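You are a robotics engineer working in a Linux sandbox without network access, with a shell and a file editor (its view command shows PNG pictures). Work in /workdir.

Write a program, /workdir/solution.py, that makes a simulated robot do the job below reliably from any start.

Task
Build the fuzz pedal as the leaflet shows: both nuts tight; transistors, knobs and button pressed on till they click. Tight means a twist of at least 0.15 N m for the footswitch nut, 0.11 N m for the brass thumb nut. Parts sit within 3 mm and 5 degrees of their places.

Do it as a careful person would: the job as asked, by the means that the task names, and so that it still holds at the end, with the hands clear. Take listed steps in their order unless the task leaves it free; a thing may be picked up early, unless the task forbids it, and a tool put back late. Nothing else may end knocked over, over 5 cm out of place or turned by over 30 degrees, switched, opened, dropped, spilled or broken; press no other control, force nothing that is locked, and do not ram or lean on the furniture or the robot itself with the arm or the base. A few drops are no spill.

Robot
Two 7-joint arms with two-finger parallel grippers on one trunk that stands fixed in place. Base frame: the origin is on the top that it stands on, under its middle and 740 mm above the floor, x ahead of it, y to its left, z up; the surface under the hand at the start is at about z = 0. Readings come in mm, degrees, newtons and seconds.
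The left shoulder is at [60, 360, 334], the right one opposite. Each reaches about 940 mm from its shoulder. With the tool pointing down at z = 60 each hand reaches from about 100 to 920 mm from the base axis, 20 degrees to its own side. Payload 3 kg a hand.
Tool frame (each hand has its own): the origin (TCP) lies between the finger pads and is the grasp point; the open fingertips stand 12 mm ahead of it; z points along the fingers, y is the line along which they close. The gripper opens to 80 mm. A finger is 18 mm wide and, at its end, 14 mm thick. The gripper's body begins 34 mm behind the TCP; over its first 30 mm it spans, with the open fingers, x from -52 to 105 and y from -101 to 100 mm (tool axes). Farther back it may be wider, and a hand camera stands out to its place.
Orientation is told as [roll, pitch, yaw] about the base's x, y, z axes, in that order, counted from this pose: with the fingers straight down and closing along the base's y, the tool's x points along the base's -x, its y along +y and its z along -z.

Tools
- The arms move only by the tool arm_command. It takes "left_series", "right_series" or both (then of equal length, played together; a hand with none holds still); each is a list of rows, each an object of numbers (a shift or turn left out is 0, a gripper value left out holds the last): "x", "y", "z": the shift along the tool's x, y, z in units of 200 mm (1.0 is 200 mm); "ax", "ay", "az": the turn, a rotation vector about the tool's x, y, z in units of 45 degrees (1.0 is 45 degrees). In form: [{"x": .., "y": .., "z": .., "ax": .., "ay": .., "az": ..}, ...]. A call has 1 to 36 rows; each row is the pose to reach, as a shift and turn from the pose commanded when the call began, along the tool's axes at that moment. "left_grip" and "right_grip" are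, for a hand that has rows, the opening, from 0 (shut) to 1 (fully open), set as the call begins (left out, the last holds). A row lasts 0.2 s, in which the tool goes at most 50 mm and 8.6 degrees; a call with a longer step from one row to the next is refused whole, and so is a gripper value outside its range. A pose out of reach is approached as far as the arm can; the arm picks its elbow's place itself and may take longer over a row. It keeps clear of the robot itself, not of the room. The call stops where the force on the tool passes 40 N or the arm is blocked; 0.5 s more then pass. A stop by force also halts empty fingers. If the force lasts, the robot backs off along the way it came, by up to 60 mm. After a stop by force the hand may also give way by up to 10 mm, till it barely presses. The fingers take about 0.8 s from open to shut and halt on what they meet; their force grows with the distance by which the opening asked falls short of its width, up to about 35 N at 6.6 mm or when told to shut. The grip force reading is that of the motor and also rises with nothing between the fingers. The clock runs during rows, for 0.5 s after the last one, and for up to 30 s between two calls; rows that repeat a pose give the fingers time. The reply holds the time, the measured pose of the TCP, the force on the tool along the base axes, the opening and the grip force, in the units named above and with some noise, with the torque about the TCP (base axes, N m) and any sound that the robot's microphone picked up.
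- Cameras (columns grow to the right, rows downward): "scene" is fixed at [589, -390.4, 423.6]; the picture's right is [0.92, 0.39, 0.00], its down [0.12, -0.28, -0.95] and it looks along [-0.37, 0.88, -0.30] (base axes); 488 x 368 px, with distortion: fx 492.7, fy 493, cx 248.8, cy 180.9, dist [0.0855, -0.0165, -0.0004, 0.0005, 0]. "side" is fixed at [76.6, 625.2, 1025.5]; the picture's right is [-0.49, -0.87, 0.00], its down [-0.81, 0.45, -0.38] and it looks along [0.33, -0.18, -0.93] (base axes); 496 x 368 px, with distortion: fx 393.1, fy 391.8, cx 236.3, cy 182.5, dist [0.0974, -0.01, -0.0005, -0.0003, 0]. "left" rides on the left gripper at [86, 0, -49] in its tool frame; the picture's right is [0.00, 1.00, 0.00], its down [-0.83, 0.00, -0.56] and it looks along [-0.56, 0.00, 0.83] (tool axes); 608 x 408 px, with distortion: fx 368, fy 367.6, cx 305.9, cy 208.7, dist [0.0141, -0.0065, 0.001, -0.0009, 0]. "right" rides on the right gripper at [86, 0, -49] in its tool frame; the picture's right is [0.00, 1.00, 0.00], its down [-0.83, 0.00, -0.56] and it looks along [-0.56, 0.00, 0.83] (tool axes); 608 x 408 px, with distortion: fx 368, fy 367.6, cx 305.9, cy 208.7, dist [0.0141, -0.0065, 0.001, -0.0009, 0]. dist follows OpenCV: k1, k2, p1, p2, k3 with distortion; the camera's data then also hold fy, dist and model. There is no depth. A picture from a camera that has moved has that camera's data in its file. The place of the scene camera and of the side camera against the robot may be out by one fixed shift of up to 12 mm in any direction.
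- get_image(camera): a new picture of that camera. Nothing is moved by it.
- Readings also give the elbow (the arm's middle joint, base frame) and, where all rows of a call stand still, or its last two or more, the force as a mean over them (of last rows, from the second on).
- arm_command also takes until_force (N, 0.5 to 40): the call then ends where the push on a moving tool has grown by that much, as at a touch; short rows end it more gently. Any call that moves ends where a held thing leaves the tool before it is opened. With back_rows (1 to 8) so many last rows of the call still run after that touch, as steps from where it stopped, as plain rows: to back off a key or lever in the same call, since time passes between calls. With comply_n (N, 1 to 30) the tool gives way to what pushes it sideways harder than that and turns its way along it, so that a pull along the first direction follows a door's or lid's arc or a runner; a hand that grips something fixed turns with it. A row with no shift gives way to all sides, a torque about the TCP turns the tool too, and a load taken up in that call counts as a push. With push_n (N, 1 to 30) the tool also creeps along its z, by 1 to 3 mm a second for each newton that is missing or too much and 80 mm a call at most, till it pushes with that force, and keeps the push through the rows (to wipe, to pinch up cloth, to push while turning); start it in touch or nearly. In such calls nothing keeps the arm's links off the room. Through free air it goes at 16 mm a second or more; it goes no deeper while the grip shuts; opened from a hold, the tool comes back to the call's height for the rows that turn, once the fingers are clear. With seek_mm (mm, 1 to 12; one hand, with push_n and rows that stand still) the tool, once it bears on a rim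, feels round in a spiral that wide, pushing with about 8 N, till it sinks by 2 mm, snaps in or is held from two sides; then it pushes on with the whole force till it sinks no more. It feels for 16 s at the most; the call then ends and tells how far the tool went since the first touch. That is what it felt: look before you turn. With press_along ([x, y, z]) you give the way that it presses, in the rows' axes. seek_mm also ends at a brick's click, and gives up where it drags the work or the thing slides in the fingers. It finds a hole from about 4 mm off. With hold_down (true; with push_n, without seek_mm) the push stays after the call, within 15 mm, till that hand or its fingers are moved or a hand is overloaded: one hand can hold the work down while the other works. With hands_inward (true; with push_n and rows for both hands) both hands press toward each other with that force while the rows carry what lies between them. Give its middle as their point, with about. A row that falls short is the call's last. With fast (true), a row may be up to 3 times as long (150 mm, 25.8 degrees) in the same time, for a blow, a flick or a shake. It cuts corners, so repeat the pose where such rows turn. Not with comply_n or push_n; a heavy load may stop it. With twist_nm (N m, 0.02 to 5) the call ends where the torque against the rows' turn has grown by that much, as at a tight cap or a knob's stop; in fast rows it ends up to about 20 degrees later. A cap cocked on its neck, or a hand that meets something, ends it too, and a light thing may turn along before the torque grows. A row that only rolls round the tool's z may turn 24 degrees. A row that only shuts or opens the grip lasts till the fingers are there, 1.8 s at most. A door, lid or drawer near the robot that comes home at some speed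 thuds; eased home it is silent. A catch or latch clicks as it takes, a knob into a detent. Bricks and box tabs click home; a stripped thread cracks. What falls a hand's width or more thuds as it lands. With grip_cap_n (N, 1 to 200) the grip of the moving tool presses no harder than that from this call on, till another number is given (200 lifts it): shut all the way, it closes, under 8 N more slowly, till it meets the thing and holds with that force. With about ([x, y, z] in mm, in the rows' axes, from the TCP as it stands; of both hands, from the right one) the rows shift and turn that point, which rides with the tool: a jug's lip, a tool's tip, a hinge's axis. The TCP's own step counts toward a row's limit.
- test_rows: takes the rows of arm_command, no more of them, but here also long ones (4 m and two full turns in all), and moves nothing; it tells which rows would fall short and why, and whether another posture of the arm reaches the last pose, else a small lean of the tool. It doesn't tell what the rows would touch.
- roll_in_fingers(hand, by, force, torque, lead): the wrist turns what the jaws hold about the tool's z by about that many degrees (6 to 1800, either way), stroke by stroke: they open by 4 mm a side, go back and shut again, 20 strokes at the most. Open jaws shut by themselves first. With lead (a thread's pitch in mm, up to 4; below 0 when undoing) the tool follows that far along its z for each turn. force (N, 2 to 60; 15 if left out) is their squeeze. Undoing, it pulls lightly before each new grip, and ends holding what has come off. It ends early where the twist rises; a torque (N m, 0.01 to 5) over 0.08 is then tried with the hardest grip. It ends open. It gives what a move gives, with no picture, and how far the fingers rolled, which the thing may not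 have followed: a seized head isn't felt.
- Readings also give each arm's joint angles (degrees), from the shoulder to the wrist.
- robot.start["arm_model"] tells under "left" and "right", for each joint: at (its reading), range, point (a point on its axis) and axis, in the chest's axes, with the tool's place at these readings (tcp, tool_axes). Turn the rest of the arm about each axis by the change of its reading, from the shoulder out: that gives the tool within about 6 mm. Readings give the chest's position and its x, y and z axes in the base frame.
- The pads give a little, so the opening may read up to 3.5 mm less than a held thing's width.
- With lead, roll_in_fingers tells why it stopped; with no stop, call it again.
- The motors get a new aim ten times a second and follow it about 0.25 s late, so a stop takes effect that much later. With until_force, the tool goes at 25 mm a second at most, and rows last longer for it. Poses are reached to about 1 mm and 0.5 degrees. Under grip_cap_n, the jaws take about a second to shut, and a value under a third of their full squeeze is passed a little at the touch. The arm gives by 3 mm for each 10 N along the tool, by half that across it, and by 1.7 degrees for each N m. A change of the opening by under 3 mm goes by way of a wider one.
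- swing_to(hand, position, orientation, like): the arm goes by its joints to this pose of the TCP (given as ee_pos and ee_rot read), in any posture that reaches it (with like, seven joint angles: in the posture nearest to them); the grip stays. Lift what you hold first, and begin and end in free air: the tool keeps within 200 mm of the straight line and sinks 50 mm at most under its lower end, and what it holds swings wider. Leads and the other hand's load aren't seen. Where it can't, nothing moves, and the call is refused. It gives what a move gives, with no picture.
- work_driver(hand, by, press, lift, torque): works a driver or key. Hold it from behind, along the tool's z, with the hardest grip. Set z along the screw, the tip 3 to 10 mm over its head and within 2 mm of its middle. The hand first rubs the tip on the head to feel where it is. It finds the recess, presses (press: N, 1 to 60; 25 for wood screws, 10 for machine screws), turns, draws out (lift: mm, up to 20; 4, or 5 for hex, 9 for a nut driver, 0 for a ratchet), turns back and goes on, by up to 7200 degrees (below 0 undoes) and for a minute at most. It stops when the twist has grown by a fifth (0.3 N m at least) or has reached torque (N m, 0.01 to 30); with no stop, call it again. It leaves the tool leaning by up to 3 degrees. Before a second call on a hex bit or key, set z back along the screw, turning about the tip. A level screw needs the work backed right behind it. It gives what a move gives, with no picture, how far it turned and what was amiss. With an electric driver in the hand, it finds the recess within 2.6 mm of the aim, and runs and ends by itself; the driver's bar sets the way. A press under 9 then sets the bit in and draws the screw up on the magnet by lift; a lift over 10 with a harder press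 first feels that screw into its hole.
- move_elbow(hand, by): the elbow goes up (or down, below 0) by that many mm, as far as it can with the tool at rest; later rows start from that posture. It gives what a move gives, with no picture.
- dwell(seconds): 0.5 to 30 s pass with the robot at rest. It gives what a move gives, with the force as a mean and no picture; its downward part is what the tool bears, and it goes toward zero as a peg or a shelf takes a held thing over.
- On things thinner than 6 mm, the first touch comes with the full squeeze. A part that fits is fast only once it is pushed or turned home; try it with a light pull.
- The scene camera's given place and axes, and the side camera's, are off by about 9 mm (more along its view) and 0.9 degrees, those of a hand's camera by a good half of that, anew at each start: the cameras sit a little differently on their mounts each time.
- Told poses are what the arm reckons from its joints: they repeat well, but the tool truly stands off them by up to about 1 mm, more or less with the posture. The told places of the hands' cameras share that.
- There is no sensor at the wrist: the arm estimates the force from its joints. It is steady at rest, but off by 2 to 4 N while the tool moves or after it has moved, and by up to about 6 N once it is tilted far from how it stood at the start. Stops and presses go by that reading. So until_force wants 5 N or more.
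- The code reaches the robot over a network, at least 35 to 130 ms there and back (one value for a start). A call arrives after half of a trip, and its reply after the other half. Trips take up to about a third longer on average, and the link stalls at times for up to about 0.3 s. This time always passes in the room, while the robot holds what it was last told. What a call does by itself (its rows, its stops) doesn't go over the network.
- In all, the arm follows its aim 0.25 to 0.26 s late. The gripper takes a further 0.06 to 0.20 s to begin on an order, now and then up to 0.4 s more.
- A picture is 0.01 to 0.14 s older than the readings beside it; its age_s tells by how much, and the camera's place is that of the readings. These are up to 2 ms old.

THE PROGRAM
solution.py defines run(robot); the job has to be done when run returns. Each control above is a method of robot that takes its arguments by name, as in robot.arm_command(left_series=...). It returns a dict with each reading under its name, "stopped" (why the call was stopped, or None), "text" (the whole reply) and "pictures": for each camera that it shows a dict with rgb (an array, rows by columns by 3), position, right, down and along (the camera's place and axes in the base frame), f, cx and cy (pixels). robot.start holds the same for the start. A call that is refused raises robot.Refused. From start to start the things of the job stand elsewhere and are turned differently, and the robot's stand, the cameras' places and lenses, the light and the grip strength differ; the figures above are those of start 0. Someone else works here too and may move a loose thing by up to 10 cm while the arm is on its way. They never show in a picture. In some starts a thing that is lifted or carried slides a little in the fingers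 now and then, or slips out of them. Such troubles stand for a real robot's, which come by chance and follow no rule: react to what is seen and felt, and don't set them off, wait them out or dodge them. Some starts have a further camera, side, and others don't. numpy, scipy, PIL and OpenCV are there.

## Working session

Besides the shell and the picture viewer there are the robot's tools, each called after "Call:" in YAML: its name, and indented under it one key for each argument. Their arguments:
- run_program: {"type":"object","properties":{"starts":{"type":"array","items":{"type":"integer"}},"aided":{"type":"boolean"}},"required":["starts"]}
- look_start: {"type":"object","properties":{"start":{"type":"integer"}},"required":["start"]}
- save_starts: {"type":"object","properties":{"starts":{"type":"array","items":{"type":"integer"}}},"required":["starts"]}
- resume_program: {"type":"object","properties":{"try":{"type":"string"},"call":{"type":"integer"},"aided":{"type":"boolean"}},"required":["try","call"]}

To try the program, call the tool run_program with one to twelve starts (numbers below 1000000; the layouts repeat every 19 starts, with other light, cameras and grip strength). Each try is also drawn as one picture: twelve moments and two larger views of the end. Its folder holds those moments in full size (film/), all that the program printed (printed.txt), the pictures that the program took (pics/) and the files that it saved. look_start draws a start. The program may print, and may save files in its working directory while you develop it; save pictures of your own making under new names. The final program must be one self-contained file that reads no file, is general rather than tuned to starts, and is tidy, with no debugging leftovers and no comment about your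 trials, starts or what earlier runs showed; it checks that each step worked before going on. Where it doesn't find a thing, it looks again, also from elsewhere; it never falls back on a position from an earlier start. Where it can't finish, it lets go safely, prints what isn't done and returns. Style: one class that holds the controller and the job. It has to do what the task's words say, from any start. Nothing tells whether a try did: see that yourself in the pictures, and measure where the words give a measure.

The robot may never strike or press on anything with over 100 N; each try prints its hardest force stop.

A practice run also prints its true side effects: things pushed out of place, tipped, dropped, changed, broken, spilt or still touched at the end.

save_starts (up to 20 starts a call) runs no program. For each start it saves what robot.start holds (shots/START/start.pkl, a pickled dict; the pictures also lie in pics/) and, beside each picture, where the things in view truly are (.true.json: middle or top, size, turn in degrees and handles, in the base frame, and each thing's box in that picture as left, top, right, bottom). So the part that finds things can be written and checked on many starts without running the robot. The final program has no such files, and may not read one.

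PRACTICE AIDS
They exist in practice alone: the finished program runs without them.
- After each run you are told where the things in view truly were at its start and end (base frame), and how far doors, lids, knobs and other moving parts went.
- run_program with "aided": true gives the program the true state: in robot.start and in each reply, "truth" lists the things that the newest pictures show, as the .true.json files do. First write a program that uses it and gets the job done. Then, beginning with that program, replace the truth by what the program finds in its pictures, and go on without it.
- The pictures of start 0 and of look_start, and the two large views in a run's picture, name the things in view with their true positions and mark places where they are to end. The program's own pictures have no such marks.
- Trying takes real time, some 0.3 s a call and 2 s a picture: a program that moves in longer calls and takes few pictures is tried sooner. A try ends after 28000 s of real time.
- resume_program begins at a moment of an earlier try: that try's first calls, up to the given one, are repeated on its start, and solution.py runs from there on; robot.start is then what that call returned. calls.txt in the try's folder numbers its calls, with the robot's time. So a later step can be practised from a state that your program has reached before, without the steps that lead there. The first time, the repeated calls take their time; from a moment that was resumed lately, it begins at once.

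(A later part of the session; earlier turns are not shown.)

```bash
cd /workdir && cat src/40_find.py
```

```text
    # ---------------------------------------------------------------- finding

    def colours(self, view, points):
        """The picture's colours at the points, and which of the points are in it."""
        pixels = self.project(view, points.reshape(-1, 3))
        ahead = carry(inverse(view.tool @ view.arm.camera), points.reshape(-1, 3))[:, 2] > 20
        inside = self.framed(view, pixels, 1) & ahead
        columns, rows = np.round(pixels * inside[:, None]).astype(int).T
        return view.rgb[rows, columns].reshape(points.shape), inside.reshape(points.shape[:-1])

    def step_between(self, views, one, other, measure, full):
        """For each row of points, how much of it shows a step in a measure of colour from one side to the other."""
        total = 0
        for view in views:
            (first, seen), (second, seen_too) = self.colours(view, one), self.colours(view, other)
            total += (np.clip((measure(second) - measure(first)) / full, -1, 1) * seen * seen_too).mean(-1)
        return total

    def find_room(self, views):
        """Find the blue wall beside the table and the leaflet that stands on it."""
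        def blueness(rgb):
            return (rgb[..., 2] - rgb[..., 0]) / (rgb.sum(-1) + 30)

        def brightness(rgb):
            return np.log(rgb.sum(-1) + 20)

        ends = np.arange(480.0, 1100, 1.5)
        edge = np.stack(np.broadcast_arrays(np.arange(150.0, 620, 10), ends[:, None], 0), -1)
        steps = sum(self.step_between(views, edge - (0, gap, 0), edge + (0, gap, 0), blueness, 0.08) for gap in (2.5, 8, 30))
        self.wall = ends[steps.argmax()] + WALL_GAP

        def outline(inset):
            slope = np.array([np.sin(LEAFLET_LEAN), 0, np.cos(LEAFLET_LEAN)])
            return np.array([slope * inset + (0, across, 0) for across in np.linspace(-200, 200, 30)]
                            + [slope * up + (0, side * (210 - inset), 0) for side in BOTH for up in np.linspace(10, 280, 15)])

        best = (530, self.wall - 420, 0)
        for spans, pitch, inset in (((120, 200, 6), (8, 8, 3), 7), ((12, 16, 3), (2, 2, 1), 3)):
            axes = [np.arange(middle - span, middle + span + 0.1, step) for middle, span, step in zip(best, spans, pitch)]
            tries = np.stack(np.meshgrid(*axes), -1).reshape(-1, 3)
            poses = np.array([frame(yaw=yaw) for yaw in axes[2]])[np.searchsorted(axes[2], tries[:, 2])]
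            poses[:, :2, 3] = tries[:, :2]
            steps = self.step_between(views, carry(poses, outline(-inset)), carry(poses, outline(inset)), brightness, 0.3)
            best = tries[steps.argmax()]
        self.leaflet = frame(best[0] - 3, best[1], 0, best[2])
        self.trace('room', self.wall, best, steps.max())

    def look_round(self):
        """Raise the hands over all that stands on the table, then look for the wall and the leaflet."""
        left = self.arms[0]
        for arm in self.arms:
            self.move(arm, frame(z=max(0, 400 - arm.pose[2, 3])) @ arm.aim)
            if arm.pose[0, 3] > 560:
                self.move(arm, frame(560 - arm.pose[0, 3]) @ arm.aim)
        self.wall = max(self.wall, left.pose[1, 3] + 115)
        views = []
        for yaw in (0, 90):
            poses = [frame(x, y, z, yaw + turn) @ DOWN for x in (330, 380) for y in (250, 300) for z in (400, 440)
                     for turn in (-10, 0, 10)]
            if self.go(left, poses) is not None:
                views.append(self.look(left))
        self.find_room(views)
        return views

    @staticmethod
    def camera_pose(picture):
        pose = frame(*picture['position'])
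        pose[:3, :3] = Rotation.from_matrix(np.c_[picture['right'], picture['down'], picture['along']]).as_matrix()
        return pose

    def open_to(self, eye, spots):
        """Which spots on the table are not behind an arm's column, the mast or the leaflet."""
        rays = spots[:, None] + np.array([0.02, 0.06, 0.12, 0.2, 0.3, 0.45, 0.6, 0.8])[:, None] * (eye - spots)[:, None]
        gaps = [length(rays[..., :2] - arm.shoulder[:2]) - 70 for arm in self.arms]
        return np.min(gaps + [self.room_gap(rays)], (0, 2)) > 0

    def table_spots(self, middle=None, radius=np.inf, pitch=25):
        """Spots of the table where parts may lie, near a point if one is given."""
        spots = np.array([(x, y, 8.0) for x in np.arange(20, self.leaflet[0, 3] + 80, pitch)
                          for y in np.arange(self.wall - 30, self.wall - 720, -pitch)])
        near = True if middle is None else length(spots[:, :2] - middle[:2]) < radius
        return spots[(self.room_gap(spots) > 8) & near]

    def survey(self, spots, turn=0):
        """Take pictures till nearly all of the spots have been seen from two sides."""
        cells = np.unique(np.round(spots[:, :2] / 120), axis=0) * 120
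        choices = []
        for arm in self.arms:
            poses = [self.aimed(arm, np.r_[cell, 0], (0, -45, 310), yaw + turn, lean)
                     for cell in cells for yaw in range(0, 360, 45) for lean in (8, 26)]
            view = self.blank(arm)
            for cost, number, posture in self.options(arm, poses, margin=25):
                view.tool = poses[number]
                eye = (view.tool @ arm.camera)[:3, 3]
                pixels = self.project(view, spots)
                seen = self.framed(view, pixels * (1, 1.2), 22) & (length(spots - eye) < 1.5 * eye[2])
                seen[seen] = self.open_to(eye, spots[seen])
                sides = (eye - spots) / length(eye - spots)[:, None]
                choices.append(SimpleNamespace(arm=arm, posture=posture, cost=cost, seen=seen, sides=sides))
        taken, views = [], []
        while choices and len(views) < 16:
            def gain(choice):
                known = sum(old.seen * np.clip(length(old.sides - choice.sides) / 0.5, 0.2, 0.55) for old in taken) + 0 * choice.seen
                worth = (choice.seen * np.where(known == 0, 2, known < 0.6)).sum()
                return worth / (4 + 0.5 * choice.cost + length(choice.posture - choice.arm.q) + 2 * self.idle(choice.arm)) * (worth > 7)
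            gains = [gain(choice) for choice in choices]
            if max(gains) == 0:
                break
            choice = choices.pop(int(np.argmax(gains)))
            if self.travel(choice.arm, choice.posture):
                taken.append(choice)
                views.append(self.look(choice.arm))
        self.trace('survey', len(views), [t.arm.name[0] for t in taken], np.bincount(sum(t.seen for t in taken)))
        return views

    @staticmethod
    def tints(view):
        """For each colour, how surely (0 to 255) each pixel has it, judged against the grey of the table."""
        if view.tints is None:
            rgb = view.rgb + 4
            small = cv2.resize(view.rgb, None, fx=0.25, fy=0.25, interpolation=cv2.INTER_AREA).astype(np.uint8)
            around = cv2.resize(cv2.medianBlur(small, 21), rgb.shape[1::-1]).astype(np.float32) + 4
            cast = np.median(rgb[::8, ::8] / rgb[::8, ::8].mean(2, keepdims=True), (0, 1))
            red, green, blue = np.moveaxis(np.log(rgb / cast), -1, 0)
            ratio = np.log(rgb / around)
            level = ratio.mean(2)

            def ramp(values, low, high):
                return np.clip((values - low) / (high - low), 0, 1)

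            tints = {'red': ramp(red - green, 0.25, 0.5) * ramp(green - blue, 0.45, 0.25),
                     'yellow': ramp(green - blue, 0.3, 0.6) * ramp(red - green, -0.05, 0.08),
                     'green': ramp(green - red, 0.12, 0.3) * ramp(green - blue, 0, 0.1),
                     'blue': ramp(blue - red, 0.3, 0.6) * ramp(blue - green, 0.1, 0.25),
                     'dark': ramp(level, -0.15, -0.5), 'light': ramp(level, 0.05, 0.25),
                     'odd': ramp(np.abs(level) + 2 * np.ptp(ratio, axis=2), 0.1, 0.35)}
            tints.update({'plain': 1 - np.max([tints[name] for name in ('red', 'yellow', 'green', 'blue')], 0),
                          'table': 1 - tints['odd'], 'not dark': 1 - tints['dark'], 'not light': 1 - tints['light']})
            view.tints = {name: (255 * values).astype(np.uint8) for name, values in tints.items()}
        return view.tints

    def tinted(self, view, colour, points):
        pixels = self.project(view, points)
        inside = self.framed(view, pixels, 1)
        columns, rows = np.moveaxis(np.round(pixels).astype(int) * inside[..., None], -1, 0)
        return np.where(inside, self.tints(view)[colour][rows, columns] / 255, 0.5)

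    def painted(self, view, kind, poses, least=0.0):
        """How well the picture has the colours of a kind of thing at each of the poses."""
        scores = np.ones(len(poses))
        for colour, patch in PAINT[kind]:
            points, live = self.edges([patch], max(patch[3] / 4, 4))[:, :3], scores > least
            scores[live] *= 0.1 + 0.9 * self.tinted(view, colour, carry(poses[live], points)).mean(-1)
        return scores

    def proposals(self, view, kind, spots, height):
        """The poses near the spots at which the picture looks most like a kind of thing, with their scores."""
        colour, (_, x, y, radius, _, z, _) = PAINT[kind][0]
        turns = range(0, 360 // len(SYMMETRY[kind]), 6) if kind in SYMMETRY else (0,)
        steps = np.arange(-12, 12.1, 4 if kind in SYMMETRY else 2)
        points = (spots[:, None] * (1, 1, 0) + [(u, v, height) for u in steps for v in steps]).reshape(-1, 3)
        for u, v in ((radius, 0), (0, radius)):
            points = points[self.tinted(view, colour, points[:, None] + [(u, v, z), (-u, -v, z)]).max(1, initial=0) > 0.55]
        points = points[::len(points) * len(turns) // 30000 + 1]
        poses = np.tile([frame(yaw=turn) @ frame(-x, -y) for turn in turns], (len(points), 1, 1))
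        poses[:, :3, 3] += np.repeat(points, len(turns), 0)
        scores, found = self.painted(view, kind, poses, 0.2), []
        while len(found) < (3 if kind in SYMMETRY else 6) and scores.max(initial=0) > 0.2:
            found.append((scores.max(), poses[scores.argmax()]))
            scores[length(poses[:, :3, 3] - found[-1][1][:3, 3]) < 16] = 0
        return found

    def judge(self, thing, views):
        """Fit the thing in each view that shows it; gives how like it the pictures are, from 0 to 1."""
        results, known, label = [], thing.pose, 0.0
        middle = carry(known, np.array([[0, 0, 8.0]]))
        for view in views:
            eye = (view.tool @ view.arm.camera)[:3, 3]
            if not (self.framed(view, self.project(view, middle), 14)[0] and self.in_sight(view, middle, thing)[0]
                    and self.open_to(eye, middle)[0]):
                continue
            thing.pose = known
            self.search(view, thing, 6 if view.arm.calibrated else 14, SEARCH_TURNS.get(thing.kind, (0,)))
            share, count = self.fit([thing], [view], (3, 3, 0 if view.arm.calibrated else 8, 0, 0, 3), reaches=(3, 1.5, 1.5))
            paint = self.painted(view, thing.kind, thing.pose[None])[0]
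            results.append((share * np.sqrt(paint), (count + 1) / length(eye - middle[0]) ** 2, thing.pose))
            if thing.kind == 'battery':
                reds = self.colours(view, carry(thing.pose, np.array([LABEL, LABEL * (-1, -1, 1)])))[0][..., 0].sum(1)
                label += share * (reds[0] - reds[1]) / (reds.sum() + 1)
        if not results:
            return 0.0
        scores, weights, poses = zip(*results)
        best = poses[np.argmax(np.power(scores, 3) * weights)]
        thing.pose = frame(*best[:2, 3], known[2, 3], heading(best) + 180 * (label < 0))
        return np.average(scores, weights=np.multiply(weights, scores) + 1e-12) * len(scores) / (len(scores) + 0.3)

    def overlaps(self, thing):
        """Whether a known thing takes up the place of this one."""
        for other in self.known(thing):
            for one, two in ((thing, other), (other, thing)):
                form, _, _, a, b, _, _ = SHAPES[one.kind][0]
                local = (inverse(one.pose) @ two.pose)[:2, 3]
                if solid(*(np.abs(local) - (a, b))) < 4 if form == 'box' else length(local) < a + 4:
                    return True
        return False

    def detect(self, things, views, spots):
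        """Give a pose to those of the things that the views show near the spots."""
        shown = [spots[self.in_sight(view, spots) & self.open_to((view.tool @ view.arm.camera)[:3, 3], spots)]
                 for view in views]
        for kinds in (LARGE, ('battery', 'footswitch'), PAINT.keys() - SYMMETRY.keys()):
            candidates = []
            heights = {thing.kind: 0 if thing.seat is None else thing.seat[2, 3] for thing in things
                       if thing.kind in kinds and thing.pose is None}
            for kind, height in heights.items():
                found = [each for view, seen in zip(views, shown) for each in self.proposals(view, kind, seen, height)]
                tried = []
                for _, pose in sorted(found, key=lambda proposal: -proposal[0]):
                    candidate = SimpleNamespace(kind=kind, pose=pose)
                    if len(tried) < 10 and not self.overlaps(candidate) and all(
                            length(offset(pose, old) * (1, 1, 0, 0, 0, 0.5)) > 9 for old in tried):
                        tried.append(pose)
                        candidate.score = self.judge(candidate, views)
                        candidates.append(candidate)
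            for candidate in sorted(candidates, key=lambda candidate: -candidate.score):
                missing = [thing for thing in things if thing.kind == candidate.kind and thing.pose is None]
                if missing and candidate.score > 0.4 and not self.overlaps(candidate):
                    self.put(missing[0], candidate.pose)
                    self.trace('found', candidate.kind, candidate.score, candidate.pose[:3, 3], heading(candidate.pose))
            self.candidates = getattr(self, 'candidates', []) + candidates

    def known(self, but=None):
        """The things whose places are known and that are in no hand."""
        return [thing for thing in self.things if thing.pose is not None and thing is not but
                and not among(thing, [arm.load for arm in self.arms])]

    def put(self, thing, pose):
        """Note a thing's place, and that of all that is built together with it."""
        thing.pose = pose
        if thing.seat is not None:
            for other in self.things:
                if other.seat is not None:
                    other.pose = pose @ inverse(thing.seat) @ other.seat

    def lose(self, thing, near=None):
        """Forget where a thing is, with all that is built together with it."""
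        near = thing.pose[:3, 3] if near is None else near
        for other in self.things:
            if other is thing or other.seat is not None and thing.seat is not None:
                other.pose, other.near = None, near

    def missing(self):
        """The parts to look for: the lost loose ones, and the topmost large one of a lost pedal."""
        lost = [thing for thing in self.things if thing.pose is None and thing.kind in HOLDS]
        built = [thing for kind in LARGE for thing in lost if thing.kind == kind and thing.seat is not None]
        return built[:1] + [thing for thing in lost if thing.seat is None]

    def find_all(self):
        """Look the whole table over, and calibrate the cameras on a large part."""
        views = self.look_round()
        spots = self.table_spots()
        close = self.survey(spots)
        self.detect([thing for thing in self.things if thing.kind in LARGE], close, spots)
        for arm in sorted(self.arms, key=lambda arm: arm is not close[-1].arm):
            if any(view.arm is arm for view in close):
                self.calibrate(arm)
        self.find_room([view for view in views + close if view.arm.calibrated] or views)
        for thing in self.known():
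            self.judge(thing, close)
            self.put(thing, thing.pose)
        self.detect(self.things, close, spots)

    def find_missing(self):
        """Look for lost parts, first round where they were and then all over the table."""
        for radius, turn in ((135, 0), (np.inf, 15), (np.inf, 30)):
            if self.missing():
                spots = np.unique(np.vstack([self.table_spots(thing.near, radius) for thing in self.missing()]), axis=0)
                views = self.survey(spots, turn)
                self.detect(self.missing() + [thing for thing in self.things if thing.kind not in HOLDS], views, spots)
        if self.missing():
            raise RuntimeError(f'the {self.missing()[0].kind} is nowhere to be seen')
```

```bash
cd /workdir && cat src/50_handle.py
```

```text
    # ---------------------------------------------------------------- handling

    def go(self, arm, poses):
        """Travel to the handiest of the tool poses; gives its number, or None."""
        for _, number, posture in self.options(arm, poses)[:3]:
            if self.travel(arm, posture):
                return number
        return None

    @staticmethod
    def aimed(arm, target, spot, yaw, lean):
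        """The tool pose, so turned and leant, from which the target lies at a spot of the camera's frame."""
        pose = frame(yaw=yaw) @ DOWN @ frame(pitch=lean)
        return frame(*(target - carry(pose @ arm.camera, np.array(spot, float)))) @ pose

    def calibration_poses(self, arm, thing, wanted):
        middle = carry(thing.pose, np.array([0, 0, 25.0 if thing.kind in LARGE else 10.0]))
        return [self.aimed(arm, middle, spot, yaw + turn, lean) for yaw, lean, spot in wanted for turn in (-25, 0, 25)]

    def calibrate(self, arm):
        """Find how the camera sits on the hand, from views of one part from several sides."""
        def merit(thing):
            reachable = {number // 3 for _, number, _ in self.options(arm, self.calibration_poses(arm, thing, CALIBRATION_VIEWS))}
            return (len(reachable) + 2 * (thing.kind == 'cover') + 2 * (thing.kind in LARGE)) * (len(reachable) >= 4)

        merits = [(merit(thing), thing) for thing in self.known() if thing.kind in SYMMETRY]
        for _, thing in sorted((each for each in merits if each[0]), key=lambda each: -each[0]):
            known, views, guides, wanted = thing.pose, [], [], list(CALIBRATION_VIEWS)
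            while wanted:
                number = self.go(arm, self.calibration_poses(arm, thing, wanted))
                if number is None:
                    break
                wanted.pop(number // 3)
                view = self.look(arm)
                self.search(view, thing, 28, (-4, 0, 4))
                share, count = self.fit([thing], [view], (8, 8, 8, 0.7, 0.7, 3), reaches=(10, 6, 4, 2.5, 1.5))
                if share > 0.65 and count > 80:
                    views.append(view)
                    guides.append(inverse(view.tool @ arm.camera) @ thing.pose)
                thing.pose = known
            if len(views) >= 4:
                camera = arm.camera
                self.fit([thing], views, (20, 20, 1, 0, 0, 5), (5, 5, 5, 1, 1, 1), (80, 20, 6), guides)
                share, _ = self.fit([thing], views, (2, 2, 1, 0, 0, 1), (2, 2, 2, 0.5, 0.5, 0.5))
                self.trace('calibrated', arm.name, thing.kind, len(views), share, offset(camera, arm.camera))
                if share > 0.65:
                    self.put(thing, frame(*thing.pose[:2, 3], known[2, 3], heading(thing.pose)))
                    arm.calibrated = True
                    return
                arm.camera, thing.pose = camera, known

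    def locate(self, thing, views, radius=0.0):
        """Measure a thing in close views, searching within the radius; a setback if it is not there."""
        if thing.seat is not None:
            thing.pose = frame(z=thing.seat[2, 3] - thing.pose[2, 3]) @ thing.pose
        known = thing.pose
        if radius:
            self.search(views[-1], thing, radius, SEARCH_TURNS.get(thing.kind, (0,)))
        share, count = self.fit([thing], views, self.sliding(thing, 3, 0.5, 3), reaches=(5, 3, 2, 1.5, 1.5))
        self.trace('locate', thing.kind, share, count, offset(known, thing.pose))
        if share < 0.45 or count < 20:
            self.lose(thing)
            raise RuntimeError(f'the {thing.kind} is not where it was')
        self.put(thing, thing.pose)

    @staticmethod
    def sliding(thing, across, up, turn):
        """The spread, along and about its own axes, of a thing that can only slide and turn on the table."""
        upright = np.abs(thing.pose[2, :3])
        return np.r_[across + (up - across) * upright, turn * upright]

    def vantage(self, arm, posture, thing):
        """Of the postures beside this one, the one from which the thing shows best, with no load hanging over it."""
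        tool, view = self.links(arm, posture)[0, 7], self.blank(arm)
        shifts = np.array([(-back, aside, 0) for back in (0, 35, 70, 105, -60) for aside in (0, -55, 55, -110, 110)])
        poses = np.array([frame(*carry(frame(yaw=heading(tool)), shift)) @ tool for shift in shifts])
        postures, reached = self.follow(arm, np.tile(posture, (len(poses), 1)), poses)
        merits = reached * (self.arm_gap(arm, postures) > 15) * (1 - length(shifts * (1, 1.5, 0) + (35, 0, 0)) / 400)
        for number in np.flatnonzero(merits):
            view.tool = poses[number]
            over = arm.load and (np.abs((inverse(thing.pose) @ view.tool)[:2, 3]) < np.add(SHAPES[thing.kind][0][3:5], 12)).all()
            merits[number] *= len(self.outline(view, thing, step=3)[0]) * (0.6 if over else 1)
        return postures[merits.argmax()] if merits.any() else posture

    def look_at(self, arm, thing):
        """Take a picture of a thing under the hand."""
        self.move(arm, self.links(arm, self.vantage(arm, arm.q, thing))[0, 7])
        return self.look(arm)

    def blank(self, arm):
        return self.make_view(arm, self.robot.start['pictures'][arm.name])

    @staticmethod
    def grips(kind, fetching=False):
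        """The ways to hold a part: the tool's pose in its frame, the width between the pads, and a cost."""
        found = []
        for number, (x, y, tips, width, turns) in enumerate(HOLDS[kind] + SPARE_HOLDS.get(kind, []) * fetching):
            for lean, ahead in LEANS[:None if fetching else 1]:
                tool = frame(ahead * np.sign(lean)) @ DOWN @ frame(pitch=lean)
                height = max(tips - carry(tool, np.array([(9, 0, 12), (-9, 0, 12)]))[:, 2].min(),
                             2.5 - carry(tool, HAND_CORNERS)[:, 2].min())
                found += [SimpleNamespace(pose=frame(x, y, height, turn) @ tool, width=width,
                                          cost=(abs(lean) + abs(x)) / 20 + ahead + 0.3 * number) for turn in turns]
        return found

    def holds(self, kind, places, grips, play, things):
        """The ways, clear of the things, to hold a part at one of the places with one of the grips."""
        places = np.array([place @ frame(yaw=turn) for place in places for turn in SYMMETRY.get(kind, ANY_TURN)])
        found = []
        for grip in grips:
            tools = places @ grip.pose
            gaps = np.min([self.hand_gap(above(tools, rise), grip.width + play, things)
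                           for rise in ((0, 10, 25) if tools[:, 2, 2].max() > -0.99 else (0,))], 0)
            found += [SimpleNamespace(grip=grip, place=place, tool=tool, cost=grip.cost + 6 / (gap + 1))
                      for place, tool, gap in zip(places, tools, gaps) if gap > 0.7]
        return found

    def stances(self, arm, holds, start=None, margin=5.0):
        """The holds that the arm can take, each with the posture over it, cheapest first."""
        found = [SimpleNamespace(**{**vars(holds[i]), 'cost': holds[i].cost + cost, 'arm': arm, 'posture': posture})
                 for cost, i, posture in self.options(arm, [hold.tool for hold in holds], HOVER, margin, start)]
        return sorted(found, key=lambda stance: stance.cost)

    def takes(self, thing, things, fetching=True):
        """The stances in which either arm can take the thing from among the things, cheapest first."""
        holds = self.holds(thing.kind, [thing.pose], self.grips(thing.kind, fetching), 10, things)
        found = [take for arm in self.arms for take in self.stances(arm, holds, margin=5 if fetching else 12)]
        for take in found:
            take.cost += 1.5 * self.idle(take.arm) + 3 * (not take.arm.calibrated)
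        return sorted(found, key=lambda take: take.cost)

    def plan(self, thing, places, fetching=False):
        """The cheapest way to take the thing and to put it at one of the places with the same grip."""
        best, tried = None, set()
        for take in self.takes(thing, self.known(thing), fetching) if places else ():
            if (take.arm.name, id(take.grip)) in tried or best and best.cost < take.cost + take.grip.cost + 1:
                continue
            tried.add((take.arm.name, id(take.grip)))
            for put in self.stances(take.arm, self.holds(thing.kind, places, [take.grip], 5, self.known(thing)), take.posture)[:1]:
                if not best or take.cost + put.cost < best.cost:
                    best = SimpleNamespace(cost=take.cost + put.cost, thing=thing, take=take, put=put)
        return best

    def reach(self, arm, posture):
        if not self.travel(arm, posture):
            raise RuntimeError('the arm found no way')

    def check_grip(self, arm, view):
        """See whether the held part has slid in the fingers, and note where it is now."""
        thing, known = arm.load, view.tool @ arm.load.grip
        thing.pose = known
        before = self.fit([thing], [view], (0.3, 0.3, 0.3, 0, 0, 0), reaches=(2, 1.5))[0]
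        slides = np.array([(x, 0, z) for x in np.arange(-3, 3.1, 0.5) for z in np.arange(-1, 10, 0.5)])
        shifts = slides @ view.tool[:3, :3].T
        merits = self.match(view, thing, known, shifts, 0) - length(slides * (0.03, 0, 0.01))
        thing.pose = frame(*shifts[merits.argmax()]) @ known
        pinch = np.abs(thing.grip[1, :3])
        share, count = self.fit([thing], [view], np.r_[0.6 - 0.4 * pinch, 3 * pinch])
        self.trace('grip', thing.kind, before, share, count, offset(known, thing.pose))
        if share > max(before + 0.15, 0.45) and count > 20 and length(offset(known, thing.pose)[:3]) > 1.8:
            self.trace('SLID')
            thing.grip = inverse(view.tool) @ thing.pose

    def pick(self, plan):
        """Look at the thing from close by, take it and lift it."""
        thing, arm, grip, width = plan.thing, plan.take.arm, plan.take.grip.pose, plan.take.grip.width
        self.trace('pick', thing.kind, arm.name, plan.cost, offset(np.eye(4), grip))
        if not arm.calibrated:
            self.calibrate(arm)
        self.put(thing, plan.take.place)
        self.reach(arm, self.vantage(arm, plan.take.posture, thing))
        views = [self.look(arm)]
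        self.locate(thing, views, 12)
        if self.hand_gap([thing.pose @ grip], width + 10, self.known(thing))[0] < 0.2:
            raise RuntimeError(f'there is no room for this grip on the {thing.kind}')
        clear = carry(thing.pose, self.cloud(thing.kind))[:, 2].max() + 20 - (thing.pose @ grip)[2, 3]
        self.move(arm, above(thing.pose @ grip, HOVER), above(thing.pose @ grip, clear), opening=width + 10)
        self.locate(thing, views + [self.look(arm)])
        self.move(arm, above(thing.pose @ grip, clear - 2), thing.pose @ grip, until_force=10)
        if length(offset(thing.pose @ grip, arm.pose)[:3]) > 2.5:
            arm.refused.append(plan.take.posture)
            raise RuntimeError(f'the fingers met something on the way to the {thing.kind}')
        self.move(arm, opening=0)
        self.trace('gripped', offset(thing.pose @ grip, arm.pose), arm.gap, arm.force)
        if not width - 3.5 < arm.gap < width + 1.5:
            self.move(arm, opening=width + 10)
            self.lose(thing)
            raise RuntimeError(f'the fingers did not close on the {thing.kind}')
        thing.grip, thing.width, thing.origin, arm.load = inverse(arm.pose) @ thing.pose, arm.gap, thing.pose, thing
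        spread = self.sliding(thing, 0.1, 1, 2) + np.r_[1.5 * np.abs(thing.grip[1, :3]), 0, 0, 0]
        share, count = self.fit([thing], [self.look(arm)], spread)
        self.trace('in hand', share, count, offset(thing.origin, thing.pose))
        thing.grip = inverse(arm.pose) @ thing.pose
        self.move(arm, above(arm.aim, HOVER))

    def placings(self, arm, places):
        """The stances in which the arm can put its load at one of the places."""
        grip = SimpleNamespace(pose=inverse(arm.load.grip), width=arm.gap, cost=0)
        return self.stances(arm, self.holds(arm.load.kind, places, [grip], 5, self.known()), arm.q)

    def release(self, arm):
        thing, arm.load = arm.load, None
        self.put(thing, arm.pose @ thing.grip)
        self.move(arm, opening=arm.gap + 5)
        self.move(arm, above(arm.aim, HOVER))

    def set_down(self, arm, places):
        """Put the load on the table, at the handiest of the places where nothing is in its way."""
        thing, tried = arm.load, []
        for stance in self.placings(arm, places):
            if len(tried) == 3 or any(length(stance.place[:3, 3] - old) < 10 for old in tried):
                continue
            tried.append(stance.place[:3, 3])
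            if not self.travel(arm, stance.posture):
                continue
            self.check_grip(arm, self.look(arm))
            home = stance.place @ inverse(thing.grip)
            self.move(arm, above(home, HOVER), above(home, 10), frame(z=-3) @ home, until_force=7)
            if arm.pose[2, 3] - home[2, 3] < 4:
                self.release(arm)
                return self.put(thing, stance.place)
            self.move(arm, above(home, HOVER))
        raise RuntimeError(f'the {thing.kind} could not be put down')

    def free_places(self, thing, near, apart=0.0, yaw=0.0, things=None):
        """Handy places with room for the thing and the fingers; first those so far from a point, and so turned."""
        floor = np.ones((500, 500), np.uint8)
        for other in things or self.known(thing) + self.reserved:
            cells = carry(other.pose, self.cloud(other.kind, 8))[:, :2] / 3 + 150
            cv2.fillConvexPoly(floor, cv2.convexHull(cells.astype(np.int32)), 0)
        floor = 3 * cv2.distanceTransform(floor, cv2.DIST_L2, 5)
        spots = np.array([(x, y) for x in range(170, 470, 15) for y in np.arange(self.wall - 640, self.wall - 110, 15)])
        turns = range(-180, 180, 30) if len(SYMMETRY.get(thing.kind, ())) == 1 else (0,)
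        places = np.tile([frame(yaw=yaw + turn) for turn in turns], (len(spots), 1, 1))
        places[:, :2, 3] = np.repeat(spots, len(turns), 0)
        a, b = SHAPES[thing.kind][0][3:5]
        sole = [(x, y, 90) for x in np.linspace(-a, a, int(a / 6) + 2) for y in np.linspace(-b, b, int(b / 6) + 2)]
        columns, rows, _ = np.moveaxis(carry(places, np.array(sole)) / 3 + 150, -1, 0).astype(int)
        room = floor[rows, columns].min(1)
        cramped = (130 - self.room_gap(carry(places, np.array([(-a, 0, 90), (a, 0, 90)]))).min(1)).clip(0)
        merit = np.minimum(room, 40) - 0.5 * cramped - 0.1 * np.abs(length(places[:, :2, 3] - near[:2]) - apart)
        merit = np.where(room > 14, merit - 0.05 * np.abs(np.tile(turns, len(spots))), -np.inf)
        found = []
        while len(found) < 10 and np.isfinite(merit.max()):
            found.append(places[merit.argmax()])
            merit[length(carry(places, np.array([(a, 0, 0)]))[:, 0] - carry(found[-1], np.array([a, 0, 0]))) < 50] = -np.inf
        return found

    def loose(self):
        return [thing for thing in self.known() if thing.kind in HOLDS and thing.seat is None]

    def apart(self, one, other):
        """How far apart two things are, seen from above."""
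        one, other = (carry(thing.pose, self.cloud(thing.kind, 8))[:, :2] for thing in (one, other))
        return length(one[:, None] - other).min()

    def blockers(self, thing, spared):
        """The loose neighbours that keep the hand from the thing."""
        loose = [other for other in self.loose() if not among(other, spared)]
        staying = [other for other in self.known(thing) if not among(other, loose)]
        if not self.takes(thing, staying):
            return []
        for other in sorted(loose, key=lambda other: -self.apart(thing, other)):
            if self.takes(thing, staying + [other]):
                staying.append(other)
        return [other for other in loose if not among(other, staying)]

    def relocate(self, thing, find_places, spared=()):
        """Move a loose thing to one of the first places found, after what is in the hand's way; False if there is no way to."""
        spared = [*spared, thing]
        for _ in range(4):
            if self.takes(thing, self.known(thing)):
                places = iter(find_places())
                while some := list(islice(places, 3)):
                    if plan := self.plan(thing, some, True):
                        self.pick(plan)
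                        self.set_down(plan.take.arm, [plan.put.place])
                        return True
                return False
            if not any(self.relocate(other, lambda: self.free_places(other, thing.pose[:3, 3], 280), spared)
                       for other in self.blockers(thing, spared)):
                break
        return False

    def roll_room(self, arm, posture, pose):
        """How far the tool can roll back and forth at a pose near a posture, in degrees."""
        room = []
        for way in (-10, 10):
            turned, now = 0, posture
            while True:
                now, reached = self.follow(arm, now, pose @ frame(yaw=turned + way))
                if not reached[0] or abs(now[0, 6]) > 2.6 or self.arm_gap(arm, now)[0] < 12 or abs(turned) == 140:
                    break
                turned += way
            room.append(turned)
        return room
```

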